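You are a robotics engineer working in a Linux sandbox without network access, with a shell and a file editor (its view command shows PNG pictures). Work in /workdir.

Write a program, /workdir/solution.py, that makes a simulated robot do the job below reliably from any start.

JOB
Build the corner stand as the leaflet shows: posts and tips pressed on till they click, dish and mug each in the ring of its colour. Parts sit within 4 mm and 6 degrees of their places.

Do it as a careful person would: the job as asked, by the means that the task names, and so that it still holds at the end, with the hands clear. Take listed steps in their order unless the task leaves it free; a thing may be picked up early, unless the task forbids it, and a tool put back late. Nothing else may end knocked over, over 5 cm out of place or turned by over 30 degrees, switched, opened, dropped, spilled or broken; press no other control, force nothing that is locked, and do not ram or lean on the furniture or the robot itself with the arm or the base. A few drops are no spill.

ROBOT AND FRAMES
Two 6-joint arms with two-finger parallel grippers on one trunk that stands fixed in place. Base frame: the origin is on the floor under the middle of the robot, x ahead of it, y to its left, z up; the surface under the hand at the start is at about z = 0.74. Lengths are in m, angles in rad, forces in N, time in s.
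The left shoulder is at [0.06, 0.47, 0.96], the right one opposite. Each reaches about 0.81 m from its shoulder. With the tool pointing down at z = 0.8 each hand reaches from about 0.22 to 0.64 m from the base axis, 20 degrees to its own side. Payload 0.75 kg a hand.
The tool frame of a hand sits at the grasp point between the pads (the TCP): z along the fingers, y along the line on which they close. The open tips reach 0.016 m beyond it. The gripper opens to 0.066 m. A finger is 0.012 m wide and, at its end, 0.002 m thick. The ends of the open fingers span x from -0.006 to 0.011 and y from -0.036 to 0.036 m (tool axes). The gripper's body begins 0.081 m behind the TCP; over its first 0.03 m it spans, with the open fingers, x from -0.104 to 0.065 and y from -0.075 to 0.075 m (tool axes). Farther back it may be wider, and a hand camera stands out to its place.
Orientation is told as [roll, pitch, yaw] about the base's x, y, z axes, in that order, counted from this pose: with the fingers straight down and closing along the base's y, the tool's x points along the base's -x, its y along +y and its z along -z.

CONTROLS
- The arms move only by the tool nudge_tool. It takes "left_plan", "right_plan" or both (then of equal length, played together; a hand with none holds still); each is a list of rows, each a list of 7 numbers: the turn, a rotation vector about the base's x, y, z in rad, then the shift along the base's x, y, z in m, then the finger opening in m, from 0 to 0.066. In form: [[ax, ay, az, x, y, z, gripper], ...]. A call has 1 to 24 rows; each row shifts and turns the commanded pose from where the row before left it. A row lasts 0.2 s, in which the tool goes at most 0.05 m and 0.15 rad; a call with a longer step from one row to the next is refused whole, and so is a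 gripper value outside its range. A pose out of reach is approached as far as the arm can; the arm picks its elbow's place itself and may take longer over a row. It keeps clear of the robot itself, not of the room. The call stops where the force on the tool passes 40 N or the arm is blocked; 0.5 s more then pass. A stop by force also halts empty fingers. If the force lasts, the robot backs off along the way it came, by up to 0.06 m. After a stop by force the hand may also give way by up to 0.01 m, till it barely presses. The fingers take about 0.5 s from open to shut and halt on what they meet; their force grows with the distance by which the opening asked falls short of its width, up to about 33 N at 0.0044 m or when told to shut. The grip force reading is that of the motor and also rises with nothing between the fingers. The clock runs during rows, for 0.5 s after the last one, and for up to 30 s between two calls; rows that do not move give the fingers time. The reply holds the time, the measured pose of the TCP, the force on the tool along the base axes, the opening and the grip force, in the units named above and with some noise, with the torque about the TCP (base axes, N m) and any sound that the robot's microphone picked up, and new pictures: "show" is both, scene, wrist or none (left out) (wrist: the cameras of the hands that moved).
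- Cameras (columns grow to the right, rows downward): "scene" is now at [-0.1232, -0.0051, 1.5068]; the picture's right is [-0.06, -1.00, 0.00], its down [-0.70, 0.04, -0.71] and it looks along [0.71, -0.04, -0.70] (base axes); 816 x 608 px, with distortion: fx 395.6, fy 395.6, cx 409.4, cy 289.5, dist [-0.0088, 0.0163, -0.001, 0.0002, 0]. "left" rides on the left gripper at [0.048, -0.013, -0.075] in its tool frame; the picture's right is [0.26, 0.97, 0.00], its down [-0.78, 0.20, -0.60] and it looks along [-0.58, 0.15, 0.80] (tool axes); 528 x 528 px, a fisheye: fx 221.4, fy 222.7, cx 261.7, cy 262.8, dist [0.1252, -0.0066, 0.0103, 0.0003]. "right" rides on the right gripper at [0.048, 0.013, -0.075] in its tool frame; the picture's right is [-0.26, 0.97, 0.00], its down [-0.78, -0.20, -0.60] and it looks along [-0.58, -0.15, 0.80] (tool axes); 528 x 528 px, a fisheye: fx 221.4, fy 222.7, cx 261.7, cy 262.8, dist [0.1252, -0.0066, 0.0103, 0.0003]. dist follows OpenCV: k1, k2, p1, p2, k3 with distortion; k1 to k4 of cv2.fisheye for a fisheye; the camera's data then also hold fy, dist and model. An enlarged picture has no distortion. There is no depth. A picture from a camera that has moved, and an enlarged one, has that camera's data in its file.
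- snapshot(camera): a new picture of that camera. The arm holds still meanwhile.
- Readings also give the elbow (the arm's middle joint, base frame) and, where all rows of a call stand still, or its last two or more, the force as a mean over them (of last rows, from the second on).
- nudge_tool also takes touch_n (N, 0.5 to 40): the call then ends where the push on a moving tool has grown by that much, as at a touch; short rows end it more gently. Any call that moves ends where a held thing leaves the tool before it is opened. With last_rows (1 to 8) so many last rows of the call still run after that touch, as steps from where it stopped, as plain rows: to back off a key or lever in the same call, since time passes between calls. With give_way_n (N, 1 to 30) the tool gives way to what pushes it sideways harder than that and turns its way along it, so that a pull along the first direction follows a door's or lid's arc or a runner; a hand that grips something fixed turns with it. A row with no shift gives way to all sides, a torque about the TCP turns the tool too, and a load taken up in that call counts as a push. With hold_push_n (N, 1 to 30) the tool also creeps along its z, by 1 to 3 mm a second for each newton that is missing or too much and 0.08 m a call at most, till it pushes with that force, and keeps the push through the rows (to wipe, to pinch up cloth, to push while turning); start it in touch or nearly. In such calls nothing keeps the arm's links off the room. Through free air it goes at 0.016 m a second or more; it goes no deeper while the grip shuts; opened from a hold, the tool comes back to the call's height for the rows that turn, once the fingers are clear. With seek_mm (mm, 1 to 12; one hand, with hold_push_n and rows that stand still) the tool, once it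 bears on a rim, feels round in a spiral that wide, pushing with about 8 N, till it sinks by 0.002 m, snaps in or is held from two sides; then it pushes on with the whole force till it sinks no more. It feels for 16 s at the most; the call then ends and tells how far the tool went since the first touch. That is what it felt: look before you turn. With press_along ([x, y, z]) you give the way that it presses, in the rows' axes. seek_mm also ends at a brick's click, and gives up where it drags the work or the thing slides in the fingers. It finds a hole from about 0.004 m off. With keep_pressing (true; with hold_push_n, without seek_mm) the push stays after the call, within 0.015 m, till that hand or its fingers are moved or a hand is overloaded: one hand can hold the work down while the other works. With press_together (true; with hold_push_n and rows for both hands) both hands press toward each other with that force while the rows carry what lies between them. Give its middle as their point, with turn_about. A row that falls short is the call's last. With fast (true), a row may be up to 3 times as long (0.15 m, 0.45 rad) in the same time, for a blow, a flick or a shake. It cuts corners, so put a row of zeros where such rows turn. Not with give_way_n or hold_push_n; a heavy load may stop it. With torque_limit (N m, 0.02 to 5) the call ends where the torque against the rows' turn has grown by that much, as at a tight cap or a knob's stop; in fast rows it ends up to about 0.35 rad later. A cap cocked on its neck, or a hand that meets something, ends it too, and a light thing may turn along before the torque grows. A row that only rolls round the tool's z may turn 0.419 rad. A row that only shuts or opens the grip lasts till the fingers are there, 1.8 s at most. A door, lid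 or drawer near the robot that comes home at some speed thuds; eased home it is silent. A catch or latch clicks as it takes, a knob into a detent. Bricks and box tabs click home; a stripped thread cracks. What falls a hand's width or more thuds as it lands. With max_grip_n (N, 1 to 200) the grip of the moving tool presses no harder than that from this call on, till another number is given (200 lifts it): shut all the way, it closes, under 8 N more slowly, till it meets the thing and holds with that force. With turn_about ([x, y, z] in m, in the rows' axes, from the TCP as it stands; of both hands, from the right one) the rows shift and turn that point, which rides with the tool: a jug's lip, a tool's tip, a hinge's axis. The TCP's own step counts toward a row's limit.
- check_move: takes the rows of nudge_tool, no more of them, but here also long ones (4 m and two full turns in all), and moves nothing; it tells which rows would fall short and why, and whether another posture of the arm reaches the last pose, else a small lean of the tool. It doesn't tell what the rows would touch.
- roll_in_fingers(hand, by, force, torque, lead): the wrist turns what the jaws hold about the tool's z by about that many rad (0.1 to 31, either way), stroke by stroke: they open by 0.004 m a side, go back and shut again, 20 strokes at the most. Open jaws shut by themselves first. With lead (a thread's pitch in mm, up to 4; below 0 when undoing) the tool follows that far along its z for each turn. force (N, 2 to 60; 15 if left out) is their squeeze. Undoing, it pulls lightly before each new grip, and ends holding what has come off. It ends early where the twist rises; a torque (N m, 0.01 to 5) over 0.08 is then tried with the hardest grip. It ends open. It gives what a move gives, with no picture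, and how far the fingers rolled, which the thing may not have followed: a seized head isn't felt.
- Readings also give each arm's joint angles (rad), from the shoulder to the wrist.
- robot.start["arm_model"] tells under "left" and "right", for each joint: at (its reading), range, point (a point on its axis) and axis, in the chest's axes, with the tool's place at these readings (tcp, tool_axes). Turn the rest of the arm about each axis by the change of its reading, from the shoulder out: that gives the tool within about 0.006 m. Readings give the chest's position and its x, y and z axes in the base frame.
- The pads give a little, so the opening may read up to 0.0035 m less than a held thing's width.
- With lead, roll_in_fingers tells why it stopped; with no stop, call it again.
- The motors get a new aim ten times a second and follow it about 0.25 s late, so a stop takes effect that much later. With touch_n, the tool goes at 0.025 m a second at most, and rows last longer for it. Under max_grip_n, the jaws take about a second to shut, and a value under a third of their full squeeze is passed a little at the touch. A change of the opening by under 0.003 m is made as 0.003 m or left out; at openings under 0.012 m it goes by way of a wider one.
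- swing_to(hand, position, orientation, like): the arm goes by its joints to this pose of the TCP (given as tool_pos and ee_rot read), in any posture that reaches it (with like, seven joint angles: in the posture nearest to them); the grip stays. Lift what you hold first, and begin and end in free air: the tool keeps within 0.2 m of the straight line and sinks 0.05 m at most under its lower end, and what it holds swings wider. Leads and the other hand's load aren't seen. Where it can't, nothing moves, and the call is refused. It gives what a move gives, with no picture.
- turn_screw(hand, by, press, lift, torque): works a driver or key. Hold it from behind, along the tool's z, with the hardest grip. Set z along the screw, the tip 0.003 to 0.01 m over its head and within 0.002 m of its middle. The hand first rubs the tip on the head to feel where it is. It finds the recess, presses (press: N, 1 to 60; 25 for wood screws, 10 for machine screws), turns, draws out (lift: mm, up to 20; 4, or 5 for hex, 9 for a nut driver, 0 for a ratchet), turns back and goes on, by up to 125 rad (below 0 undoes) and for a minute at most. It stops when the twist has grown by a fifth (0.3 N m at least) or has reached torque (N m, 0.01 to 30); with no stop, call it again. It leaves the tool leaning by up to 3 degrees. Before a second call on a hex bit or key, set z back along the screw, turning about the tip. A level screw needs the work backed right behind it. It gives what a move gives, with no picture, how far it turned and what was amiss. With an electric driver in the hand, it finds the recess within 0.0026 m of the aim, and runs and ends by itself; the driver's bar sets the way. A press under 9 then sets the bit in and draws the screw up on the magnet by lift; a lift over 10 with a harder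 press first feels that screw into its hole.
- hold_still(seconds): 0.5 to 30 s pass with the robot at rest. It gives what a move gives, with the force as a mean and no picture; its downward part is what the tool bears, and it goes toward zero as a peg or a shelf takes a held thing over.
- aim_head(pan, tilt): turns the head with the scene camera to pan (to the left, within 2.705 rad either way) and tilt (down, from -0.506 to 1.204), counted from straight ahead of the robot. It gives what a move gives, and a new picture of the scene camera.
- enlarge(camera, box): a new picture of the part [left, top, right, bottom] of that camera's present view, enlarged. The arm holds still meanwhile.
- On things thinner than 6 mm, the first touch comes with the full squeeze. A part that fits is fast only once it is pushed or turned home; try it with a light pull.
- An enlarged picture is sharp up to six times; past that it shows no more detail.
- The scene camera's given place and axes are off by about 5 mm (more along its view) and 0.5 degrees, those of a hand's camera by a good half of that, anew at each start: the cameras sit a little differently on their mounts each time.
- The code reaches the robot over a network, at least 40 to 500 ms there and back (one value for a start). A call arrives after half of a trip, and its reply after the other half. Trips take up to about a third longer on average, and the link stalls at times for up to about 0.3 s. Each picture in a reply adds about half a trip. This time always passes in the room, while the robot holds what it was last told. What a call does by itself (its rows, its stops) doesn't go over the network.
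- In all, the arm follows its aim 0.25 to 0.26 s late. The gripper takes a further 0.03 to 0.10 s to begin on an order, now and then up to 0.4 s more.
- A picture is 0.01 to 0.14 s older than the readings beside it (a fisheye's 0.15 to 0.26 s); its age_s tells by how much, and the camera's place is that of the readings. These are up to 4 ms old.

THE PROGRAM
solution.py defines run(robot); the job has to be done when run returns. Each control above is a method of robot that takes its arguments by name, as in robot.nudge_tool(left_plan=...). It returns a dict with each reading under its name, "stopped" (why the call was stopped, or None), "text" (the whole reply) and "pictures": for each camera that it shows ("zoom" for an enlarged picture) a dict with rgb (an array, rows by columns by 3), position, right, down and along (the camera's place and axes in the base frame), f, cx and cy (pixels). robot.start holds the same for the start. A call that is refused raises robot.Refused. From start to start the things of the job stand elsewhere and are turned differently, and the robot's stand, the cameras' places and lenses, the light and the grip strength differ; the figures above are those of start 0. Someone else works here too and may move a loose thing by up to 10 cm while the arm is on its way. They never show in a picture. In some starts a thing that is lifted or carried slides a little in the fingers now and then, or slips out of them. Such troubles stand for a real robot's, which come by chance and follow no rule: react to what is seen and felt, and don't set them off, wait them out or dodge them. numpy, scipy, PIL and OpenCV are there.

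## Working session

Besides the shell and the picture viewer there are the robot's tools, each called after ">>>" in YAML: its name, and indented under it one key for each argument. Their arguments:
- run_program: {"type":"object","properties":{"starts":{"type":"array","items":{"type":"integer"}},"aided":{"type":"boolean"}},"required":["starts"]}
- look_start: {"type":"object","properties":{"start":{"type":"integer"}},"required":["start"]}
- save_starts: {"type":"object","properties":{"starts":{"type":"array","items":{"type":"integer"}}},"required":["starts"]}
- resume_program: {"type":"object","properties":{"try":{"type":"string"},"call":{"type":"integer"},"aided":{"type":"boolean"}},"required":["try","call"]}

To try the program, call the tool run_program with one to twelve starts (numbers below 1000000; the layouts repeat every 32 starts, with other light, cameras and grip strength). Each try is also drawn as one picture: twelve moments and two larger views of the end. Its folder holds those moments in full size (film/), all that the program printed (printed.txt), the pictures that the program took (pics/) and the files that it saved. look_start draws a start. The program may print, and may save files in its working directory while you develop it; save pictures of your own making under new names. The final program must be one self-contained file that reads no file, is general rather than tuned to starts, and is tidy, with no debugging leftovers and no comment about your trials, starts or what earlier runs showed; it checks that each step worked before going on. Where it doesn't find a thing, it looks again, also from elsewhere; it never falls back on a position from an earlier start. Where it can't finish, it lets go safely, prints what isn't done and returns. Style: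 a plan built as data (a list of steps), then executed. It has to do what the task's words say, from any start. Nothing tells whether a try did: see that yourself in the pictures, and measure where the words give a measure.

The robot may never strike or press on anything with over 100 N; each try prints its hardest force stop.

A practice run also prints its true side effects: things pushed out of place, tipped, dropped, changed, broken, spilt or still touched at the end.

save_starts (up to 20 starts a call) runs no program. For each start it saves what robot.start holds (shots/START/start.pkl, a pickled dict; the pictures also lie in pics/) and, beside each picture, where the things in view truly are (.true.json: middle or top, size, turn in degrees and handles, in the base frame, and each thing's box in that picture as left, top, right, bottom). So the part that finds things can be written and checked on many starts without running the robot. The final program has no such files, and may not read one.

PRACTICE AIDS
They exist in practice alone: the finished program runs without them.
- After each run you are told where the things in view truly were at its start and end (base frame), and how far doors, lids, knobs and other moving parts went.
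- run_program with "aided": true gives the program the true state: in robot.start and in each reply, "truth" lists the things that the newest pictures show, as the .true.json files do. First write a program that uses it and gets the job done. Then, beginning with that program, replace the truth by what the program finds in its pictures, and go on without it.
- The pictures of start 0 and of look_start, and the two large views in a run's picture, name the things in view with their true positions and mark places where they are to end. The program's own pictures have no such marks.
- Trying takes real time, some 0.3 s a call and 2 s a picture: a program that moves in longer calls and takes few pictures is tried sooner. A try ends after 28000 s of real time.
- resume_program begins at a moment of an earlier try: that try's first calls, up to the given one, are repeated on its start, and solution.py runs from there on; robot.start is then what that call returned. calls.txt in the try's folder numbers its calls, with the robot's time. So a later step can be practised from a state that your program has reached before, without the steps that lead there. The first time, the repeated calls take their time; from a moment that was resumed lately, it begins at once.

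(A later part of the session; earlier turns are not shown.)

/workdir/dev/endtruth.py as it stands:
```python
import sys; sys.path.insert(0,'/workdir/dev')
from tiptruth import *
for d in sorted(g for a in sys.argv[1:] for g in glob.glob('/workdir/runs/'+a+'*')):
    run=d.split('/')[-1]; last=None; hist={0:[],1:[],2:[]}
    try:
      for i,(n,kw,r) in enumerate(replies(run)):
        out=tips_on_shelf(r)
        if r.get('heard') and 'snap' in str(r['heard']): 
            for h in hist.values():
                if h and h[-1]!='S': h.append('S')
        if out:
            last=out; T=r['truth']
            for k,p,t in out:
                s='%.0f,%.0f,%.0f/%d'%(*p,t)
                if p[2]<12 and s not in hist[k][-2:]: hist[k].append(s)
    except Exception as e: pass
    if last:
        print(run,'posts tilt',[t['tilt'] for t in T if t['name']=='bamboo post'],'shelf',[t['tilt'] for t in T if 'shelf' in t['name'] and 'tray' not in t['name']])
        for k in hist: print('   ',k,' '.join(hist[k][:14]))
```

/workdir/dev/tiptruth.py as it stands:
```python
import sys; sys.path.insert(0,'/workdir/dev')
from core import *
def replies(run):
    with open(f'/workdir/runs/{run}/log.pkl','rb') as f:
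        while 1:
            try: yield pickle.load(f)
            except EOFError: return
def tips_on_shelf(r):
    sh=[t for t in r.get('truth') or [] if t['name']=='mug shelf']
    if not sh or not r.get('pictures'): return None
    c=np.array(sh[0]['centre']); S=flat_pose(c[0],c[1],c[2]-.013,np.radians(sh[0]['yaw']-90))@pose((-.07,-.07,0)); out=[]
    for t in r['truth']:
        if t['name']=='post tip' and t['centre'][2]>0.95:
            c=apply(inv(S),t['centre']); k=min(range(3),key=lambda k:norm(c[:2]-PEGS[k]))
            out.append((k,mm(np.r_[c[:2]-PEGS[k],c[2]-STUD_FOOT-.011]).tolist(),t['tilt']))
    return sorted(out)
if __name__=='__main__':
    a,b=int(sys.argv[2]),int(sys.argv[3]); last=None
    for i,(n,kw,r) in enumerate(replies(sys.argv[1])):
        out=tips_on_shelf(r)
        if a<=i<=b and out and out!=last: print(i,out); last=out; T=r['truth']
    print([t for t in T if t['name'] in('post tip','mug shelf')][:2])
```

```bash
cd /workdir; python3 dev/endtruth.py 038; bash dev/brief.sh 038 | head -150
```

```text
038_start12 posts tilt [0, 0, 0, 0] shelf [0, 0]
    0 -0,-1,4/4 1,-0,4/4 S -0,-0,0/0 -1,1,0/0 1,-0,0/0 S -0,-0,0/0 -0,-1,0/0 -0,-0,2/1 -0,-0,1/1 -0,-0,0/0 S 1,-0,1/0
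    1 0,1,2/3 0,-0,2/4 S 0,-0,0/0 -1,-1,0/0 1,-1,0/0 0,-0,0/0 0,-0,0/1 -1,-1,0/0 S 0,-0,0/0 -1,-0,0/0
    2 5,-1,9/4 2,0,8/2 -2,-1,5/5 -1,-0,5/4 S -1,-0,0/0 0,-1,0/0
038_start13 posts tilt [0, 0, 0, 0] shelf [0, 0]
    0 1,-1,6/3 1,0,6/3 2,1,4/15 1,2,5/15 3,1,4/19 3,1,4/17 4,2,3/24 4,2,3/23 4,1,3/23 4,2,3/22 2,-0,2/14 S 1,-1,1/7 1,-1,1/6
    1 -0,-2,6/7 1,-2,5/2 2,-1,5/6 S 1,-0,0/1 1,-0,0/0 -0,0,0/0 S 0,-1,0/0 -1,-1,0/0
    2 -1,0,4/5 S -2,0,1/1 -1,0,1/5 -0,-0,0/0
038_start17 posts tilt [0, 0, 0, 0, 0] shelf [0, 0]
    0 0,0,6/3 2,0,4/12 4,-1,4/12 2,-0,5/12 S 1,-1,1/9 2,-0,1/8 2,-0,1/7 0,0,1/6 1,-1,1/6 S 0,0,1/5 0,0,1/4 -1,-0,1/4
    1 2,1,11/1 1,0,5/3 1,-1,5/3 S 1,0,0/0 0,0,1/0 0,0,0/0 0,-1,0/0 S 0,0,0/0 0,-1,0/0
    2 -1,0,6/2 -2,-0,5/2 -1,0,5/1 -1,-1,5/4 -1,-1,4/4 0,-0,5/4 S -1,0,0/0 -1,-1,0/0
038_start2 posts tilt [0, 0, 0, 0] shelf [0, 0]
    0 1,-0,6/2 1,-0,5/6 1,-0,5/7 S 1,-0,1/7 1,-0,1/5 -0,-0,0/0 1,-0,0/0 S -0,-0,0/0 -0,-0,1/1 1,-0,0/0 S 1,-1,0/0
    1 1,-0,5/7 S 0,-1,0/0 0,-0,0/1 0,-0,0/0 S 0,-1,0/0 -1,-1,0/0
    2 -0,-1,5/1 -0,0,5/1 S -0,-1,0/0 -0,0,0/0
038_start20 posts tilt [0, 0, 0, 0, 0] shelf [0, 0]
    0 -1,0,5/3 -0,1,5/3 S -0,1,0/0 -0,1,1/0 0,-0,-1/0 -0,1,0/0 0,-0,0/0 S -1,-0,1/0 -1,-0,0/0 1,-0,0/0 S -0,-1,0/0
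    1 1,1,6/2 3,-1,4/13 3,0,5/12 2,-1,2/12 S 1,-1,1/3 -0,-1,1/2 0,-0,1/2 S -0,-1,1/2 1,-1,1/2 0,-0,1/2
    2 -0,0,5/1 -1,-0,5/1 0,1,5/1 S -0,1,0/0 -0,-0,0/0
038_start22 posts tilt [0, 0, 0, 0] shelf [0, 0]
    0 1,-0,2/8 1,-0,2/9 2,-1,2/9 1,-0,3/9 S -0,-0,0/0 S -0,1,1/0 -0,-0,1/0 1,1,1/0 1,1,0/0 S -0,-0,0/0
    1 -1,-0,5/2 S 0,-0,0/0 S -1,-1,0/0
    2 -0,0,6/3 -0,0,5/1 -0,1,5/1 S -0,0,0/0
038_start7 posts tilt [0, 0, 0, 0, 0, 0] shelf [0, 0]
    0 -0,0,3/6 1,0,3/6 S -0,0,0/0 1,-1,0/0 S -0,0,0/0 -0,0,1/0 -0,-1,0/0 S 1,-0,0/0 -0,-1,0/0
    1 1,-2,2/7 S 1,-1,2/9 -0,-0,0/0 -1,-2,0/0 S -0,-0,0/0 -1,-2,0/0
    2 -1,1,4/3 -1,0,4/3 S -0,0,0/0
038_start9 posts tilt [0, 0, 0, 0] shelf [0, 0]
    0 0,-0,4/1 0,-0,5/1 S -1,-0,0/0 0,-0,1/0 S 0,-0,0/0 -1,-0,0/0 S 0,-0,1/0 -1,-0,0/0
    1 0,0,5/3 -1,-0,5/3 S 0,0,0/0 0,-1,0/0 S 0,0,0/0 0,-1,0/0
    2 -0,1,7/6 -0,1,6/6 -0,1,5/7 S -0,0,0/0
== /workdir/runs/038_start12
37 t339 #4 post l c2.7 l0.80 | seat | d(1.7,1.2) | PUSH l1.18 | snap@12.0 | d(0.4,-0.7)  minq 0.77/0.75 n9
112 t490 #13 post r c2.1 l0.70 | seat | d(0.7,1.4) | snap@18.0  minq 0.80/0.77 n7
166 t609 #20 post r c1.5 l0.70 | seat | d(0.3,4.5) | snap@13.0  minq 0.80/0.77 n7
217 t716 #27 soap shelf l c0.3 l0.10 | seat | d(1.0,0.5) | d(0.9,0.2)  minq 0.86/0.96 n7
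259 t803 #34 dish r c1.5 l0.65 | seat | d(1.1,1.2) | d(1.1,0.7)  minq 0.69/0.69 n7
300 t897 #41 post l c1.0 l0.60 | seat | d(0.4,2.1) | PUSH l1.18 | snap@20.0 | d(0.7,0.1)  minq 0.86/0.70 n9
376 t1083 #50 post r c1.5 l0.80 | seat | d(0.6,0.8) | PUSH l1.18 | snap@20.0 | d(0.3,0.1)  minq 0.78/0.64 n9
454 t1258 #59 post r c1.4 l0.80 | seat | d(1.0,7.9) | PUSH l1.18 | snap@12.0 | d(0.3,0.3)  minq 0.83/0.80 n9
530 t1425 #68 mug shelf l c0.3 l0.10 | seat | d(0.7,0.9) | d(0.4,1.)  minq 0.93/0.88 n7
567 t1505 #75 tip l c1.2 l0.40 | seat | d(0.6,3.6) | PUSH l1.18 | snap@8.0 | d(0.5,-0.4)  minq 0.81/0.44 n9
636 t1674 #84 tip l c1.9 l0.60 | seat | d(0.5,1.9) | PUSH r1.18 | snap@6 | d(0.5,-0.4)  minq 0.71/0.53 n9
707 t1844 #93 tip r c3.7 l0.90 | **711 #94 PRINT Trouble: the right camera does not show the mug where expected  minq 0.50/0.76 n1
720 t1871 #94 tip r c6.9 l0.70 | seat | d(0.4,5.2) | PUSH l1.18 | snap@12.0 | d(1.5,-0.7)  minq 0.81/0.75 n9
790 t2086 #103 mug r c1.7 l0.90 | seat | d(1.1,0.7) | d(1.0,0.5) | **850 #110 PRINT The stand is built.  minq 0.62/0.52 n7
**850 #110 end
== /workdir/runs/038_start13
36 t351 #4 post r c3.4 l0.70 | seat | d(0.5,6.8) | snap@13.0  minq 0.83/0.75 n7
85 t465 #11 post r c0.4 l0.40 | seat | d(0.9,1.4) | snap@3.0  minq 0.84/0.74 n7
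131 t578 #18 post r c1.8 l0.70 | seat | d(0.4,1.3) | PUSH l1.18 | snap@16.0 | d(0.4,-0.3)  minq 0.86/0.79 n9
206 t742 #27 soap shelf l c0.4 l0.00 | seat | d(0.9,3.3) | d(0.2,0.9)  minq 0.85/0.88 n7
247 t829 #34 dish r c0.8 l0.60 | **253 #35 PRINT Trouble: the right camera does not show the mug where expected  minq 0.68/0.93 n1
262 t870 #35 dish r c1.5 l0.50 | seat | d(0.2,1.) | d(0.8,0.9)  minq 0.85/0.61 n7
304 t970 #42 post l c2.1 l0.80 | seat | d(0.4,2.6) | snap@18.0  minq 0.82/0.79 n7
359 t1131 #49 post r c0.7 l0.50 | seat | d(0.5,5.6) | snap@8.0  minq 0.85/0.80 n7
413 t1258 #56 post r c1.5 l0.80 | seat | d(0.4,1.) | snap@8.0  minq 0.86/0.78 n7
461 t1374 #63 mug shelf l c0.4 l0.20 | seat | d(0.5,1.5) | d(0.7,1.1)  minq 0.80/0.89 n7
501 t1463 #70 tip l c2.5 l0.70 | seat | d(0.6,5.) | PUSH l1.18 | **608 #82 PRINT Trouble: the tip did not click  minq 0.75/0.60 n12
PUSH l1.18 | **674 #86 PRINT Trouble: the tip did not click  minq 0.76/0.54 n4
PUSH l1.18 | snap@36.0  minq 0.82/0.51 n3
723 t2014 #89 tip r c1.9 l0.50 | seat | d(0.7,4.1) | PUSH l1.18 | snap@12.0 | d(1.0,0.4)  minq 0.72/0.53 n10
802 t2274 #99 tip r c4.9 l0.80 | **811 #101 PRINT Trouble: the right camera does not show the tip where expected  minq 0.78/0.23 n2
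824 t2332 #101 tip l c4.8 l0.70 | seat | snap | PUSH l1.18 | d(1.6,0.2)  minq 0.61/0.52 n10
901 t2529 #111 mug r c1.3 l0.80 | seat | d(0.8,1.7) | d(1.4,0.4) | **958 #118 PRINT The stand is built.  minq 0.69/0.53 n7
**958 #118 end
== /workdir/runs/038_start17
38 t363 #4 tip(aside) l c7.6 l0.60 | stop  minq 0.79/0.80 n4
64 t437 #8 post l c1.8 l0.70 | seat | d(0.7,1.3) | snap@8.0  minq 0.81/0.71 n7
114 t557 #15 post r c1.1 l0.60 | seat | d(0.4,1.2) | snap@8.0  minq 0.83/0.74 n7
165 t678 #22 post r c3.9 l0.90 | seat | d(0.3,1.5) | snap@5.5  minq 0.74/0.74 n7
207 t781 #29 soap shelf l c0.4 l0.00 | seat | d(1.0,4.6) | d(0.4,1.2)  minq 0.83/0.90 n7
245 t877 #36 dish r c6.8 l0.40 | stop  minq 0.79/0.66 n4
274 t953 #40 dish l c0.4 l0.30 | seat | d(1.0,0.4) | d(1.6,0.7)  minq 0.71/0.65 n7
316 t1069 #47 post l c4.2 l0.90 | seat | d(0.1,0.9) | snap@10.5  minq 0.81/0.72 n7
370 t1203 #54 post r c1.1 l0.70 | seat | d(0.3,1.2) | PUSH r1.18 | snap@20.0 | d(0.4,0.3)  minq 0.83/0.69 n9
448 t1390 #63 post r c3.5 l1.00 | seat | d(0.5,1.) | PUSH l1.18 | snap@20.0 | d(0.4,1.1)  minq 0.80/0.76 n9
522 t1576 #72 mug shelf l c0.3 l0.20 | seat | d(0.3,-1.) | d(0.1,-1.)  minq 0.92/0.83 n7
559 t1664 #79 tip l c1.3 l0.50 | seat | d(0.7,4.1) | PUSH l1.18 | snap@32.0 | d(0.5,0.6)  minq 0.76/0.37 n11
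650 t1914 #90 tip r c2.9 l0.70 | seat | d(0.1,5.2) | PUSH r1.18 | snap@20.0 | d(0.1,-0.4)  minq 0.78/0.51 n9
719 t2135 #99 tip l c1.7 l0.60 | seat | d(0.3,5.2) | PUSH l1.18 | snap@20.0 | d(0.3,0.2)  minq 0.70/0.56 n12
809 t2422 #111 mug r c2.6 l0.95 | seat | d(0.4,0.7) | d(1.4,0.8) | **865 #118 PRINT The stand is built.  minq 0.59/0.59 n7
**865 #118 end
== /workdir/runs/038_start2
38 t367 #4 post r c1.4 l0.70 | seat | snap  minq 0.80/0.68 n7
81 t471 #11 post r c0.5 l0.30 | seat | d(0.3,6.1) | snap@10.5  minq 0.79/0.76 n7
130 t574 #18 post r c0.7 l0.40 | seat | d(0.3,1.6) | PUSH l1.18 | snap@16.0 | d(0.0,0.8)  minq 0.83/0.77 n9
209 t722 #27 soap shelf l c0.9 l0.20 | seat | d(1.2,2.2) | d(1.2,2.3)  minq 0.83/0.95 n7
247 t802 #34 dish r c0.4 l0.40 | seat | d(1.7,0.2) | d(0.3,0.5)  minq 0.83/0.64 n7
288 t896 #41 post r c1.3 l0.80 | seat | d(0.3,1.1) | snap@10.5  minq 0.82/0.78 n7
336 t1022 #48 post r c0.7 l0.40 | seat | d(0.3,1.) | PUSH r1.18 | snap@16.0 | d(1.2,-1.5)  minq 0.77/0.74 n9
402 t1173 #57 post r c0.9 l0.60 | seat | d(0.8,1.1) | snap@10.5  minq 0.82/0.66 n7
456 t1302 #64 mug shelf l c0.8 l0.30 | seat | d(0.7,1.5) | d(0.3,0.)  minq 0.86/0.62 n7
496 t1383 #71 tip r c5.0 l0.80 | seat | snap@13.0 | PUSH l1.18 | d(0.4,0.2)  minq 0.49/0.30 n11
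579 t1586 #82 tip r c1.9 l0.60 | seat | d(0.2,4.8) | PUSH r1.18 | snap@16.0 | d(0.1,0.)  minq 0.74/0.54 n9
646 t1755 #91 tip r c9.6 l0.13 | stop  minq 0.82/0.76 n4
672 t1812 #95 tip r c2.2 l0.67 | seat | d(0.2,4.5) | PUSH l1.18 | snap@8.0 | d(0.5,-0.9)  minq 0.85/0.40 n9
741 t2030 #104 mug r c0.7 l0.60 | seat | d(1.0,1.5) | d(1.7,0.5) | **799 #111 PRINT The stand is built.  minq 0.54/0.30 n7
**799 #111 end
== /workdir/runs/038_start20
38 t360 #4 post l c0.9 l0.60 | seat | d(0.9,3.1) | snap@8.0  minq 0.72/0.74 n7
92 t478 #11 post l c2.2 l0.80 | seat | d(0.4,2.1) | snap@18.0  minq 0.68/0.72 n7
142 t585 #18 post l c2.3 l0.80 | seat | d(0.3,1.5) | snap@10.5  minq 0.80/0.69 n6
185 t665 #24 soap shelf l c0.2 l0.00 | seat | d(0.4,1.3) | d(0.4,1.3)  minq 0.75/0.93 n7
221 t741 #31 dish r c6.9 l0.60 | stop  minq 0.71/0.72 n4
252 t809 #35 dish l c0.3 l0.15 | seat | d(0.7,1.6) | d(0.9,0.5)  minq 0.68/0.75 n7
293 t898 #42 post l c4.8 l1.00 | seat | d(0.7,5.8) | snap@15.5  minq 0.75/0.86 n7
347 t1024 #49 post r c3.2 l0.90 | seat | d(0.3,2.9) | snap@18.0  minq 0.77/0.79 n7
402 t1155 #56 post r c5.4 l0.20 | stop  minq 0.73/0.80 n4
425 t1202 #60 post l c0.2 l0.30 | seat | d(0.4,1.4) | snap@10.5  minq 0.76/0.70 n7
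477 t1324 #67 mug shelf l c0.2 l0.20 | seat | d(0.6,0.3) | d(0.0,-0.2)  minq 0.87/0.89 n7
515 t1396 #74 tip l c1.8 l0.70 | seat | d(0.3,3.8) | PUSH l1.18 | snap@12.0 | d(0.3,-0.2)  minq 0.72/0.51 n9
584 t1558 #83 tip l c3.2 l0.50 | seat | d(0.2,4.9) | PUSH l1.18 | snap@8.0  minq 0.65/0.51 n11
676 t1788 #94 tip l c2.6 l0.70 | seat | d(0.2,4.5) | PUSH l1.18 | snap@16.0 | d(0.9,-0.2)  minq 0.63/0.49 n9
743 t1976 #103 mug r c7.6 l0.70 | **752 #105 PRINT Trouble: the right camera does not show the things near it where expected  minq 0.13/-0.02 n2
762 t2020 #105 mug r c7.3 l0.70 | stop  minq 0.55/0.55 n4
790 t2081 #109 mug l c0.2 l0.35 | seat | d(1.0,0.5) | d(1.7,0.7) | **849 #116 PRINT The stand is built.  minq 0.70/0.42 n7
**849 #116 end
== /workdir/runs/038_start22
36 t359 #4 post l c1.3 l0.60 | seat | d(0.5,1.5) | snap@8.0  minq 0.77/0.68 n7
88 t499 #11 post r c1.1 l0.60 | seat | d(0.2,1.) | snap@8.0  minq 0.83/0.80 n7
139 t631 #18 post r c2.0 l0.60 | seat | d(0.5,1.5) | snap@13.0  minq 0.84/0.78 n7
188 t748 #25 soap shelf l c0.3 l0.10 | seat | d(1.0,1.4) | d(0.4,0.1)  minq 0.81/0.87 n7
231 t857 #32 dish r c1.0 l0.65 | seat | d(1.4,2.1) | d(1.3,0.7)  minq 0.84/0.67 n7
271 t965 #39 post l c2.8 l0.80 | seat | d(0.6,1.1) | snap@10.5  minq 0.84/0.80 n7
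325 t1137 #46 post r c1.1 l0.70 | seat | d(0.7,0.6) | snap@15.5  minq 0.80/0.75 n7
374 t1280 #53 post r c1.4 l0.80 | seat | d(0.4,1.3) | snap@8.0  minq 0.85/0.81 n7
422 t1408 #60 mug shelf l c0.3 l0.10 | seat | d(0.9,1.5) | d(0.6,0.5)  minq 0.94/0.88 n7
460 t1511 #67 tip l c1.3 l0.30 | seat | d(0.8,2.2) | PUSH l1.18 | snap@6 | d(0.3,-0.6)  minq 0.78/0.69 n9
526 t1718 #76 tip l c2.3 l0.70 | seat | d(0.3,4.5) | PUSH r1.18 | snap@16.0 | d(0.4,-0.6)  minq 0.54/0.44 n9
597 t1950 #85 tip r c4.1 l0.90 | seat | d(0.1,5.2) | PUSH l1.18 | snap@16.0 | d(0.9,0.2)  minq 0.84/0.72 n10
678 t2270 #95 mug r c1.6 l0.85 | seat | d(1.5,1.8) | d(1.3,0.5) | **738 #102 PRINT The stand is built.  minq 0.64/0.58 n7
**738 #102 end
== /workdir/runs/038_start7
37 t335 #4 post r c1.5 l0.70 | seat | d(0.3,2.3) | PUSH l1.18 | snap@16.0 | d(0.4,0.7)  minq 0.69/0.78 n9
112 t501 #13 post r c0.4 l0.30 | seat | d(0.3,1.4) | snap@3.0  minq 0.80/0.80 n7
162 t615 #20 post r c0.8 l0.50 | seat | d(0.1,1.5) | snap@10.5  minq 0.78/0.78 n7
208 t718 #27 soap shelf l c0.5 l0.00 | seat | d(0.6,1.7) | d(1.1,1.6)  minq 0.81/0.77 n7
246 t805 #34 dish r c0.5 l0.45 | seat | d(0.9,1.3) | d(1.5,0.5)  minq 0.80/0.53 n7
285 t895 #41 post r c1.4 l0.80 | seat | d(0.5,1.2) | snap@15.5  minq 0.82/0.84 n7
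334 t1029 #48 post r c0.6 l0.40 | seat | d(0.9,1.) | snap@10.5  minq 0.79/0.73 n7
381 t1156 #55 post r c0.9 l0.60 | seat | d(0.5,1.3) | snap@5.5  minq 0.79/0.72 n7
427 t1278 #62 mug shelf l c0.3 l0.20 | seat | d(1.7,4.2) | d(0.6,1.2)  minq 0.84/0.74 n7
466 t1367 #69 tip l c1.3 l0.50 | seat | d(0.3,2.7) | PUSH l1.18 | snap@8.0 | d(0.5,0.1)  minq 0.75/0.59 n9
532 t1532 #78 tip r c2.0 l0.70 | seat | d(0.5,1.7) | snap | PUSH r1.18 | d(0.8,0.)  minq 0.70/0.65 n9
600 t1731 #87 tip r c2.7 l0.90 | seat | d(0.4,4.6) | PUSH l1.18 | snap@12.0 | d(0.1,0.1)  minq 0.71/0.77 n9
667 t1935 #96 mug r c1.5 l0.70 | seat | d(0.1,1.9) | d(1.3,0.6) | **724 #103 PRINT The stand is built.  minq 0.66/0.29 n7
**724 #103 end
== /workdir/runs/038_start9
38 t354 #4 tip(aside) l c7.0 l0.50 | stop  minq 0.74/0.82 n4
66 t425 #8 post l c1.1 l0.60 | seat | d(0.3,1.5) | snap@18.0  minq 0.81/0.68 n7
117 t533 #15 post r c1.1 l0.60 | seat | d(0.4,1.3) | snap@10.5  minq 0.78/0.78 n7
167 t640 #22 post r c2.3 l0.80 | seat | d(0.6,1.6) | snap@8.0  minq 0.83/0.76 n7
213 t737 #29 soap shelf l c0.3 l0.10 | seat | d(0.6,1.8) | d(0.3,0.9)  minq 0.89/0.77 n7
253 t818 #36 dish r c1.5 l0.65 | **259 #37 PRINT Trouble: the right camera does not show the dish where expected  minq 0.57/-0.01 n1
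268 t852 #37 dish r c1.9 l0.75 | seat | d(1.3,1.1) | d(1.1,0.2)  minq 0.80/0.54 n7
305 t931 #44 post l c2.6 l0.80 | seat | d(0.6,2.7) | snap@13.0  minq 0.82/0.80 n7
360 t1063 #51 post r c1.0 l0.70 | seat | d(0.9,1.) | snap@8.0  minq 0.71/0.72 n7
410 t1183 #58 post r c2.2 l0.90 | seat | d(0.8,1.2) | snap@8.0  minq 0.82/0.80 n7
455 t1291 #65 mug shelf l c0.2 l0.10 | seat | d(0.8,0.8) | d(0.7,0.5)  minq 0.88/0.87 n7
493 t1365 #72 tip l c1.1 l0.30 | seat | d(0.4,4.4) | PUSH l1.18 | snap@8.0 | d(0.2,-0.3)  minq 0.74/0.63 n9
558 t1515 #81 tip r c2.1 l0.80 | seat | d(0.4,4.6) | PUSH l1.18 | snap@12.0 | d(0.4,-1.8)  minq 0.67/0.37 n9
633 t1712 #90 tip l c3.8 l0.80 | seat | d(2.2,3.3) | PUSH l1.18 | snap@16.0 | d(1.1,-0.)  minq 0.75/0.59 n10
708 t1920 #100 mug r c2.0 l0.90 | seat | d(0.6,1.1) | d(1.9,0.2) | **767 #107 PRINT The stand is built.  minq 0.68/0.60 n7
**767 #107 end
```

```bash
cd /workdir; cat dev/endtruth.py; ls runs/038_start13 | head -30; cat dev/build.py
```

```text
import sys; sys.path.insert(0,'/workdir/dev')
from tiptruth import *
for d in sorted(g for a in sys.argv[1:] for g in glob.glob('/workdir/runs/'+a+'*')):
    run=d.split('/')[-1]; last=None; hist={0:[],1:[],2:[]}
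    try:
      for i,(n,kw,r) in enumerate(replies(run)):
        out=tips_on_shelf(r)
        if r.get('heard') and 'snap' in str(r['heard']): 
            for h in hist.values():
                if h and h[-1]!='S': h.append('S')
        if out:
            last=out; T=r['truth']
            for k,p,t in out:
                s='%.0f,%.0f,%.0f/%d'%(*p,t)
                if p[2]<12 and s not in hist[k][-2:]: hist[k].append(s)
    except Exception as e: pass
    if last:
        print(run,'posts tilt',[t['tilt'] for t in T if t['name']=='bamboo post'],'shelf',[t['tilt'] for t in T if 'shelf' in t['name'] and 'tray' not in t['name']])
        for k in hist: print('   ',k,' '.join(hist[k][:14]))
calls.txt
dbg001_x.jpg
dbg002_x.jpg
dbg003_x.jpg
dbg004_x.jpg
dbg005_post.jpg
dbg006_post.jpg
dbg007_x.jpg
dbg008_post.jpg
dbg009_post.jpg
dbg010_post.jpg
dbg011_post.jpg
dbg012_post.jpg
dbg013_post.jpg
dbg014_x.jpg
dbg015_post.jpg
dbg016_post.jpg
dbg017_post.jpg
dbg018_post.jpg
dbg019_post.jpg
dbg020_post.jpg
dbg021_x.jpg
dbg022_post.jpg
dbg023_post.jpg
dbg024_post.jpg
dbg025_post.jpg
dbg026_post.jpg
dbg027_post.jpg
dbg028_soapshelf.jpg
dbg029_soapshelf.jpg
"""src/*.py -> dev/final.py without the development hooks."""
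import ast,glob,re,sys,collections
text=''.join(open(f).read() for f in sorted(glob.glob('/workdir/src/*.py')))
lines=text.split('\n'); drop=set()
for n in ast.walk(ast.parse(text)):
    if isinstance(n,ast.Expr) and isinstance(n.value,ast.Call) and getattr(n.value.func,'id','')=='LOG': drop|=set(range(n.lineno-1,n.end_lineno))
text='\n'.join(l for i,l in enumerate(lines) if i not in drop)
assert text.count(' and self.arms:')==1; text=text.replace(' and self.arms:',':')
text=re.sub(r'\n{4,}','\n\n\n',text).rstrip()+'\n'
tree=ast.parse(text); assert 'LOG' not in text
used=collections.Counter(re.findall(r'[A-Za-z_]\w*',text))
for n in ast.walk(tree):
    names=[]
    if isinstance(n,(ast.FunctionDef,ast.ClassDef)): names=[n.name]
    elif isinstance(n,ast.Name) and isinstance(n.ctx,ast.Store): names=[n.id]
    elif isinstance(n,ast.Attribute) and isinstance(n.ctx,ast.Store): names=[n.attr]
    elif isinstance(n,(ast.Import,ast.ImportFrom)): names=[(a.asname or a.name).split('.')[0] for a in n.names]
    for name in names:
        if used[name]<2 and not name.startswith('__') and name not in('run','_'): print('unused',name)
for f in ast.walk(tree):
    if isinstance(f,ast.FunctionDef):
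        loads={n.id for n in ast.walk(f) if isinstance(n,ast.Name) and isinstance(n.ctx,ast.Load)}
        for name in {n.id for n in ast.walk(f) if isinstance(n,ast.Name) and isinstance(n.ctx,ast.Store)}|{a.arg for a in f.args.args}:
            if name not in loads and name not in('_','self'): print('unused local',f.name,name)
open('/workdir/dev/final.py','w').write(text)
L=text.split('\n'); print(len(L),'lines; longest',max(map(len,L)),'; over 120:',sum(len(l)>120 for l in L))
exec(compile(text,'final','exec'),{'__name__':'final'})
```

```bash
cd /workdir; cat src/h_job.py
```

```text
# ----------------------------------------------------------------------------
# Handling the parts
# ----------------------------------------------------------------------------

GRIPPED_FORCES = np.arange(3, 19, 2.5)
FUMBLES = 0.0015 * np.array([(0, 0, 0), (0, 0, 0), (1, 0, 0), (-0.5, 0.87, 0), (-0.5, -0.87, 0)])


class Seat(NamedTuple):
    support: Thing
    offset: np.ndarray  # the part's pose in the support's frame
    depth: float
    tight: float

    @property
    def pose(self):
        return self.support.pose @ self.offset

    def misfit(self, part):
        """How far a part's feet are beside and above their places, at most, and how far it leans."""
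        offsets = apply(part.pose, feet_of(part)) - apply(self.pose, feet_of(part))
        return norm(offsets[:, :2], axis=1).max(), offsets[:, Z].max(), np.arccos(min(part.pose[2, 2], 1))

    def has_entered(self, part):
        beside, above, _ = self.misfit(part)
        LOG("down", part, self.pose)
        return beside < 0.004 and above < min((self.depth + self.tight) / 2 + 0.0015, self.depth - 0.0017)

    def holds(self, part):
        beside, above, lean = self.misfit(part)
        LOG("down", part, self.pose)
        return beside < 0.004 and above < self.depth / 2 and lean < 0.06


def feet_of(part):
    """The points by which a part meets its seat."""
    return np.zeros((1, 3)) if part.kind in ROUND else level(PEGS, 0.0)


def held_foot(arm):
    """The middle of the held part's feet, in the tool's frame."""
    return apply(inv(arm.pose) @ arm.held.pose, feet_of(arm.held).mean(0))


def resting(frame, height):
    """The nearest upright pose at a height."""
    return pose((*frame[:2, 3], height), swing(frame[:3, Z], UP) @ frame[:3, :3])


class Hands:
    """What the two arms do with a part; each move is aimed and checked with the cameras."""

    def __init__(self, scene):
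        self.scene, self.arms = scene, scene.arms

    def other(self, arm):
        return self.arms[arm is self.arms[0]]

    def terrain(self, arm):
        other = self.other(arm)
        return Terrain([thing for thing in self.scene.things if thing is not arm.held]
                       + [other.hand, other.limbs] * (arm is self.scene.witness))

    def travel(self, arm, goal):
        arm.follow(self.terrain(arm).path(arm, goal, arm.gap if arm.held else arm.opening))

    def park(self, arm):
        """Takes an arm out of the way of the other one and of the head's camera."""
        place = np.array([0.3, 0.55 * arm.side, 1.04])
        if norm(arm.pose[:3, 3] - place) > 0.05:
            self.travel(arm, pose(place) @ leaning(arm.heading(place), 0.3))

    def take_turn(self, arm):
        self.park(self.other(arm))

    def viewpoint(self, arm):
        """The pose from which an arm's camera best sees the foot of what the other arm holds, across that one's view."""
        other, foot = self.other(arm), self.other(arm).held.place
        turns, leans, distances = np.array(list(itertools.product(np.linspace(-0.6, 0.6, 5), (0.65, 0.8, 0.95), (0.2, 0.26)))).T
        goals = pose(foot) @ leaning(arm.heading(foot) + turns, leans) @ pose(np.outer(-distances, UP))
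        joints = arm.joints_for(goals)
        usable = within_limits(joints, 0.15) & (self.terrain(arm).room(arm, joints, OPEN, 0.03) > 0.05)
        if not usable.any():
            raise Trouble(f"the {arm.name} arm has no place to look from")
        merits = []
        for eye in apply(goals[usable], arm.camera.pose[:3, 3])[:, 0]:
            _, materials, _ = cast(self.scene.bodies, eye, unit(foot + np.vstack([0.007 * CUBE, 0.012 * CUBE]) + 0.005 * UP - eye))
            across = norm(np.cross(unit(foot - eye), unit(foot - apply(other.pose, other.camera.pose[:3, 3]))))
            merits.append(across * np.mean(~np.isin(materials, (MATERIAL["robot"], MATERIAL["room"]))))
        return goals[usable][np.argmax(merits - 0.1 * joints[usable, 3] ** 2 - 0.5 * distances[usable])]

    def call_witness(self, arm, support):
        """Points an arm's camera at the other one's work, if it can: one camera alone tells depth poorly."""
        self.scene.witness = arm
        try:
            arm.opening = OPEN
            self.travel(arm, self.viewpoint(arm))
            self.scene.look(arm, support=support, reach=0.55)
        except Trouble as trouble:
            LOG("NO WITNESS", trouble)
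            self.dismiss_witness()

    def dismiss_witness(self):
        try:
            if self.scene.witness:
                self.park(self.scene.witness)
        finally:
            self.scene.witness = None

    def view_from(self, arm, spot):
        """Holds an arm's camera over a spot on the table, and looks."""
        self.take_turn(arm)
        goals = raised(pose((*spot, TABLE_TOP)) @ leaning(arm.heading(np.r_[spot, 0]), 0.15), np.arange(0.19, 0.36, 0.04))
        room = self.terrain(arm).room(arm, arm.joints_for(goals, JOINT_LOW[2]), arm.opening, 0.03)
        self.travel(arm, goals[np.argmax(room > 0.03)] if room.max() > 0.03 else goals[-1])
        return self.scene.look(arm)

    def pick(self, route):
        arm, part = route.arm, route.part
        grasp = inv(part.pose) @ route.tool

        def over(height):
            return raised(part.pose @ grasp, height)

        close = part.middle[Z] + 0.014
        self.take_turn(arm)
        arm.opening = opening_for(route.width)
        self.travel(arm, over(close + 0.05))
        for height in (close, close / 2):
            self.scene.look(arm, part)
            arm.move(over(height), stride=0.015)
        arm.settle(over(close / 2), np.zeros(3), across=0.0015, tries=2)
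        arm.move(over(0), stride=0.01)
        arm.settle(over(0), np.zeros(3), across=0.001, tries=3)
        LOG("grasp", arm, part, grasp)
        arm.grip(0.0)
        if not -0.004 < arm.gap - route.width < 0.003 or arm.gap < 0.001:
            raise Trouble(f"the fingers did not close on the {part.kind}")
        part.pose = pose(-(inv(arm.pose) @ over(0))[Y, 3] * arm.pose[:3, Y]) @ part.pose
        part.holder, arm.held = arm.hand, part
        if part.kind == "post" and not part.lies and 0.003 < part.place[Z] - TABLE_TOP < 0.01:
            self.scene.things.append(Thing("tray pin", pose(part.place)))
        arm.move(raised(arm.pose, 0.025), stride=0.007)

    def let_go(self, arm, support=None):
        """Takes off the pressure, opens the fingers and lifts them clear."""
        part, arm.held = arm.held, None
        part.holder = support
        arm.press(arm.pose, np.zeros(3), [0])
        arm.grip(opening_for(arm.gap))
        arm.move(raised(arm.pose, max(part.corners[:, Z].max() - arm.pose[2, 3], 0) + 0.035), stride=0.01)

    def put_down(self, arm, frame, fall):
        part = arm.held
        self.travel(arm, arm.bringing(frame, fall + 0.04))
        self.scene.look(arm, part)
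        arm.move(arm.bringing(frame, fall + 0.012))
        self.scene.look(arm, part)
        arm.settle(arm.bringing(frame, fall + 0.008), apply(inv(arm.pose), part.centre), across=0.003, angle=0.015)
        arm.move(arm.bringing(frame, fall - 0.002), stride=0.005, free=False)
        part.pose = pose((part.place - frame[:3, 3]) * (1, 1, 0)) @ frame
        self.let_go(arm)

    def enter(self, arm, seat):
        """Lowers the held part over its peg or into its ring, as far as it goes freely."""
        part, arm.clicked = arm.held, False
        self.scene.look(arm, part, seat.support)
        for fumble in pose(FUMBLES):
            for height in (0.014, 0.007):
                arm.move(arm.bringing(seat.pose, seat.depth + height), stride=0.01)
                self.scene.look(arm, part, seat.support)
            goal, foot = fumble @ arm.bringing(seat.pose, seat.tight), held_foot(arm)
            arm.settle(raised(goal, seat.depth - seat.tight + 0.004), foot, angle=0.025 if part.kind in ROUND else 0.009, tries=5)
            LOG("hover", arm, part, seat.pose)
            arm.move(pose(apply(goal, foot) - apply(arm.pose, foot)) @ arm.pose, stride=0.005, free=False)
            arm.press(arm.pose, foot, [1.5])
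            if part.kind == "tip":
                self.start_tip(arm, seat)
            elif not arm.clicked:
                self.scene.look(arm, part, seat.support)
            if arm.clicked or seat.has_entered(part):
                return
        raise Trouble(f"the {part.kind} does not go down onto its seat")

    def press_in_grip(self, arm, seat, forces):
        """Sets the held part straight on its peg, and presses on it unless it has clicked."""
        goal, foot = arm.bringing(seat.pose, 0), held_foot(arm)
        if not arm.clicked:
            arm.press(pose(apply(arm.pose, foot) - apply(goal, foot)) @ goal, foot, forces)

    def start_tip(self, arm, seat):
        """Presses a held tip just so far that it stays on: a harder push would cock it in the fingers."""
        for forces in GRIPPED_FORCES[:3], *zip(GRIPPED_FORCES[3:], GRIPPED_FORCES[3:]):
            self.press_in_grip(arm, seat, forces)
            with contextlib.suppress(Trouble):  # too little of the tip shows by now: it is taken to be where the hand is
                self.scene.look(arm, self.scene.witness and arm.held, seat.support)
            beside, above, _ = seat.misfit(arm.held)
            if arm.clicked or above < seat.tight + 0.0003 or beside > 0.004:
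                return

    def set_in(self, arm, seat):
        """Puts the held part on a seat that takes no push; it then belongs to the seat's support."""
        part = arm.held
        self.enter(arm, seat)
        self.let_go(arm)
        part.pose = resting(part.pose, seat.pose[2, 3])
        self.scene.look(arm, part, seat.support)
        if not seat.holds(part):
            raise Trouble(f"the {part.kind} does not sit in its place")
        part.pose, part.holder, part.home = resting(part.pose, seat.pose[2, 3]), seat.support, True

    def press_on(self, arm, seat):
        """Puts the held part on its peg, and presses it down as far as can be done in the grip."""
        part, entered = arm.held, False
        try:
            self.enter(arm, seat)
            entered = True
            if part.kind == "post":
                self.press_in_grip(arm, seat, GRIPPED_FORCES)
        finally:
            if entered or arm.clicked or seat.has_entered(part):  # it is never lifted: it would take a shelf up with it
                part.pose = raised(seat.pose, 0 if arm.clicked else seat.tight)
                try:
                    self.let_go(arm, seat.support)
                finally:
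                    part.fast, part.home = arm.clicked, arm.clicked and part.kind == "post"  # a tip may click cocked

    def fit_on(self, arm, seat):
        self.travel(arm, arm.bringing(seat.pose, seat.depth + 0.035))
        if seat.tight:
            self.call_witness(self.other(arm), seat.support)
            self.press_on(arm, seat)
            self.dismiss_witness()
        else:
            self.set_in(arm, seat)

    def press_home(self, part, seat):
        """Presses on a part with the flat side of a finger till it has clicked and stands straight."""
        route = Planner(self.scene, part, seat.pose, leniency=0.5).push()
        if np.isinf(route.cost):
            raise Trouble(f"no arm can press on the {part.kind}")
        arm, push = route.arm, inv(seat.pose) @ route.tool
        pad = apply(inv(push), 2 * part.middle)
        LOG("push", route)
        self.take_turn(arm)
        arm.opening, arm.clicked = 0.0, part.fast
        self.travel(arm, raised(route.tool, 0.03))
        self.scene.look(arm, part, seat.support)
        for again in (False, True, True):
            touch = raised(seat.pose @ push, max(seat.misfit(part)[1], 0))
            arm.move(raised(touch, 0.009), stride=0.01)
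            arm.settle(raised(touch, 0.007), pad, across=0.0015, tries=2)
            try:
                arm.move(touch, stride=0.005, free=False)
                arm.press(touch, pad, [6])
                arm.press(seat.pose @ push, pad, np.arange(8, 37, 4.0), least=32)
                arm.press(arm.pose, pad, [0])
                arm.move(raised(arm.pose, 0.025), stride=0.01)
            finally:
                part.fast = arm.clicked
            part.pose = seat.pose if part.fast else part.pose
            self.scene.look(arm, part, seat.support)
            if part.fast and (again or seat.holds(part)):
                break
        if not part.fast:
            raise Trouble(f"the {part.kind} did not click")
        part.pose, part.home = seat.pose, True

    def get_clear(self):
        """Frees and parks both arms; a part that has slipped out of the fingers is forgotten."""
        self.dismiss_witness()
        for arm in self.arms:
            arm.rest()
            if arm.held and arm.gap < 0.001:
                self.scene.things.remove(arm.held)
                arm.held = None
            if not arm.held and arm.opening < 0.01:
                arm.grip(min(arm.gap + 0.015, OPEN))
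            self.park(arm)


# ----------------------------------------------------------------------------
# The job
# ----------------------------------------------------------------------------

class Step(NamedTuple):
    part: str       # what is put on
    support: str    # the part that carries it
    place: tuple    # in the support's frame
    depth: float    # how far it goes down over a peg or into a ring
    tight: float    # how much of that takes a firm push, which ends in a click

    def __str__(self):
        return f"{self.part} on the {self.support}"


def leaflet_plan():
    """The leaflet's steps in order."""
    return [*[Step("post", "base", (*peg, SLAB_TOP), depth=0.012, tight=0.001) for peg in PEGS],
            Step("soap shelf", "base", (0, 0, SLAB_TOP + POST_RISE), depth=0.009, tight=0),
            Step("dish", "soap shelf", (*RING, SHELF_FLOOR), depth=0.006, tight=0),
            *[Step("post", "soap shelf", (*peg, STUD_FOOT), depth=0.012, tight=0.001) for peg in PEGS],
            Step("mug shelf", "soap shelf", (0, 0, STUD_FOOT + POST_RISE), depth=0.009, tight=0),
            *[Step("tip", "mug shelf", (*peg, STUD_FOOT), depth=0.009, tight=0.005) for peg in PEGS],
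            Step("mug", "mug shelf", (*RING, SHELF_FLOOR), depth=0.006, tight=0)]


NEAR_VIEWPOINTS, FAR_VIEWPOINTS = np.array([(0.4, 0.27), (0.38, 0.06)]), np.array([(0.58, 0.08), (0.62, 0.32)])
MOVES_PER_STEP = 14
KEEP_OUT = [turned("room", [(0.09, 0), (0.09, 0.01), (0, 0.01)])]


class Builder:
    """Carries out a plan: again and again it takes up the first step that is not done."""

    def __init__(self, robot, plan):
        self.scene = Scene(robot, [Arm(robot, name) for name in ("left", "right")])
        self.hands, self.arms, self.plan = Hands(self.scene), self.scene.arms, plan
        self.troubles = (Trouble, robot.Refused, np.linalg.LinAlgError)
        self.prepared, self.ghosts, self.set_aside, self.misses = False, (), [], 0

    def look_around(self, viewpoints):
        """Looks from the hands' cameras, which also shows how the arms truly stand."""
        for arm, spot in itertools.product(self.arms, viewpoints):
            self.scene.search(self.hands.view_from(arm, spot * (1, arm.side)))

    def prepare(self):
        for arm in self.arms:
            self.hands.park(arm)
        self.scene.aim_head()
        for arm in self.arms:
            self.scene.calibrate_camera(arm)
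        self.scene.survey()
        self.scene.survey(zoom=2 if any(map(self.scene.missing, STOCK)) else 1)
        self.look_around(NEAR_VIEWPOINTS)
        self.scene.floors.append(FLAT)
        self.prepared = True

    def take_stock(self, zoom=1):
        self.hands.get_clear()
        self.scene.survey(zoom)

    def part_at(self, step):
        """The part that has been put on a step's seat, if any."""
        return next((part for part in self.scene.of_kind(step.part) if part.holder and part.holder.kind == step.support
                     and norm(apply(part.holder.pose, step.place) - part.place) < 0.01), None)

    def to_do(self):
        return [step for step in self.plan if not ((part := self.part_at(step)) and part.home)]

    def next_step_for(self, kind):
        return next((step for step in self.to_do() if step.part == kind), None)

    def support_of(self, step):
        """The part that carries a step's seat, or a ghost of it in its place if it is not there yet."""
        if earlier := self.next_step_for(step.support):
            return Thing(step.support, self.support_of(earlier).pose @ pose(earlier.place))
        if self.scene.missing(step.support):
            raise Trouble(f"the {step.support} is not to be seen")
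        return self.scene.of_kind(step.support)[0]

    def planner(self, part, ghosts=(), leniency=0.0):
        step = self.next_step_for(part.kind)
        return Planner(self.scene, part, self.support_of(step).pose @ pose(step.place), ghosts, leniency)

    def early_route(self):
        """A route away for a part that the growing stand would hem in."""
        for part in self.scene.loose(*ROUND):
            support = self.support_of(self.next_step_for(part.kind))
            if (support not in self.scene.things and self.set_aside.count(part) < 2
                    and norm((part.centre - support.centre)[:2]) < 2 * support.size):
                planner = self.planner(part, [support], leniency=0.5)
                if planner.hemmed_in() and np.isfinite((route := planner.relayed()).cost):
                    return route
        return None

    def own_route(self, step):
        """The best route of a part to a step's seat; parts that stand round the dish go first."""
        seat = apply(self.support_of(step).pose, step.place)
        parts = self.scene.loose(step.part)
        parts = [part for part in parts if norm(part.place - seat) < 0.02] or parts
        for leniency in (0.0, 0.8):
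            planners = [self.planner(part, leniency=leniency) for part in parts]
            routes = [planner.straight() for planner in planners]
            if cheapest(routes).cost > RELAY_COST + 3:
                routes += [planner.relayed() for planner in planners]
            best = min(routes, key=lambda route: route.cost + sum(25 * norm(route.part.place - dish.place)
                                                                  for dish in self.scene.loose("dish")))
            if np.isfinite(best.cost):
                return best
        return None

    def clearing_route(self, step):
        """A route away for the nearest part that may be in the way of a step's own."""
        pairs = [(norm(other.centre - part.centre), part, other) for part in self.scene.loose(step.part)
                 for other in self.scene.loose(*ROUND) if other is not part]
        for distance, part, other in sorted(pairs, key=lambda pair: pair[0]):
            if distance < 0.06 + part.size + other.size:
                route = self.planner(other, [Thing("keep out", pose(part.centre), KEEP_OUT)], leniency=0.5).relayed()
                if np.isfinite(route.cost):
                    return route
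        return None

    def fetch(self, step):
        """Picks up the part that is to move next."""
        for look_again in (lambda: self.take_stock(zoom=2), lambda: self.look_around(NEAR_VIEWPOINTS),
                           lambda: self.look_around(FAR_VIEWPOINTS)):
            if not self.scene.loose(step.part) or self.scene.missing("base"):
                look_again()
        if not self.scene.loose(step.part):
            raise Trouble(f"no loose {step.part} is to be seen")
        route = self.early_route() or self.own_route(step) or self.clearing_route(step)
        if not route:
            for part in self.scene.loose(step.part):
                self.scene.doubt(part)
            raise Trouble(f"no arm can take a {step.part} to its seat")
        LOG("route", step, route)
        self.hands.pick(route)
        self.ghosts, self.misses = route.ghosts, 0
        self.set_aside += [route.part] * bool(route.ghosts)

    def deliver(self, arm, step):
        """Takes the held part to its seat, or to a stop: on its way there, out of the way, or to be gripped anew."""
        to_seat = step is not None and arm.held.kind == step.part and not self.ghosts and self.misses < 3
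        self.misses += 1
        frame, fall = self.planner(arm.held, self.ghosts).place(arm, to_seat)
        LOG("deliver", arm, frame, fall is None)
        if fall is None:
            support = self.support_of(step)
            self.hands.fit_on(arm, Seat(support, inv(support.pose) @ frame, step.depth, step.tight))
        else:
            self.hands.put_down(arm, frame, fall)

    def holding_arm(self):
        return next((arm for arm in self.arms if arm.held), None)

    def carry_out(self, step):
        """Makes one move toward a step; after the last step it looks at the whole once more."""
        if not self.prepared:
            self.prepare()
        if not self.part_at(step):
            if not self.holding_arm():
                self.fetch(step)
            self.deliver(self.holding_arm(), step)
        if (part := self.part_at(step)) and not part.home:
            self.hands.press_home(part, Seat(part.holder, pose(step.place), step.depth, step.tight))
        if not self.to_do():
            self.take_stock()

    def attempt(self, action, *arguments):
        """Does an action, and tells whether it went without trouble."""
        try:
            action(*arguments)
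        except self.troubles as trouble:
            print(f"Trouble: {trouble}")
            return False
        return True

    def build(self):
        moves = collections.Counter()
        while (to_do := self.to_do()) and moves[to_do[0]] < MOVES_PER_STEP:
            LOG("state", self)
            moves[to_do[0]] += 1
            if self.attempt(self.carry_out, to_do[0]):
                for arm in self.arms:
                    arm.bad_postures.clear()
            else:
                for arm in self.arms:
                    arm.bad_postures.append(arm.joints)
                self.attempt(self.take_stock)
        for _ in range(3):
            if self.holding_arm():
                self.attempt(self.deliver, self.holding_arm(), None)
            self.attempt(self.hands.get_clear)
        print("Not done: " + ", ".join(map(str, to_do)) if to_do else "The stand is built.")


def run(robot):
    Builder(robot, leaflet_plan()).build()
```

```bash
cd /workdir; cat dev/tiptruth.py; sed -i 's/for k in hist: print(.*/for k in hist: print("   ",k," ".join(hist[k][:14] if len(hist[k])<15 else hist[k][:4]+[".."]+hist[k][-10:]))/' dev/endtruth.py; python3 dev/endtruth.py 038_start13 038_start17 038_start20
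```

```text
import sys; sys.path.insert(0,'/workdir/dev')
from core import *
def replies(run):
    with open(f'/workdir/runs/{run}/log.pkl','rb') as f:
        while 1:
            try: yield pickle.load(f)
            except EOFError: return
def tips_on_shelf(r):
    sh=[t for t in r.get('truth') or [] if t['name']=='mug shelf']
    if not sh or not r.get('pictures'): return None
    c=np.array(sh[0]['centre']); S=flat_pose(c[0],c[1],c[2]-.013,np.radians(sh[0]['yaw']-90))@pose((-.07,-.07,0)); out=[]
    for t in r['truth']:
        if t['name']=='post tip' and t['centre'][2]>0.95:
            c=apply(inv(S),t['centre']); k=min(range(3),key=lambda k:norm(c[:2]-PEGS[k]))
            out.append((k,mm(np.r_[c[:2]-PEGS[k],c[2]-STUD_FOOT-.011]).tolist(),t['tilt']))
    return sorted(out)
if __name__=='__main__':
    a,b=int(sys.argv[2]),int(sys.argv[3]); last=None
    for i,(n,kw,r) in enumerate(replies(sys.argv[1])):
        out=tips_on_shelf(r)
        if a<=i<=b and out and out!=last: print(i,out); last=out; T=r['truth']
    print([t for t in T if t['name'] in('post tip','mug shelf')][:2])
038_start13 posts tilt [0, 0, 0, 0] shelf [0, 0]
    0 1,-1,6/3 1,0,6/3 2,1,4/15 1,2,5/15 .. 1,-1,1/7 1,-1,1/6 1,-1,1/5 -0,-0,1/4 S 1,0,1/4 S -0,1,0/4 -0,-0,0/4 -0,-0,1/3
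    1 -0,-2,6/7 1,-2,5/2 2,-1,5/6 S 1,-0,0/1 1,-0,0/0 -0,0,0/0 S 0,-1,0/0 -1,-1,0/0
    2 -1,0,4/5 S -2,0,1/1 -1,0,1/5 -0,-0,0/0
038_start17 posts tilt [0, 0, 0, 0, 0] shelf [0, 0]
    0 0,0,6/3 2,0,4/12 4,-1,4/12 2,-0,5/12 .. 1,-1,1/6 S 0,0,1/5 0,0,1/4 -1,-0,1/4 1,-1,1/4 S -1,-0,1/4 0,0,1/4 -0,-1,1/3
    1 2,1,11/1 1,0,5/3 1,-1,5/3 S 1,0,0/0 0,0,1/0 0,0,0/0 0,-1,0/0 S 0,0,0/0 0,-1,0/0
    2 -1,0,6/2 -2,-0,5/2 -1,0,5/1 -1,-1,5/4 -1,-1,4/4 0,-0,5/4 S -1,0,0/0 -1,-1,0/0
038_start20 posts tilt [0, 0, 0, 0, 0] shelf [0, 0]
    0 -1,0,5/3 -0,1,5/3 S -0,1,0/0 .. -0,1,0/0 0,-0,0/0 S -1,-0,1/0 -1,-0,0/0 1,-0,0/0 S -0,-1,0/0 1,-0,1/0 1,1,0/0
    1 1,1,6/2 3,-1,4/13 3,0,5/12 2,-1,2/12 S 1,-1,1/3 -0,-1,1/2 0,-0,1/2 S -0,-1,1/2 1,-1,1/2 0,-0,1/2
    2 -0,0,5/1 -1,-0,5/1 0,1,5/1 S -0,1,0/0 -0,-0,0/0
```

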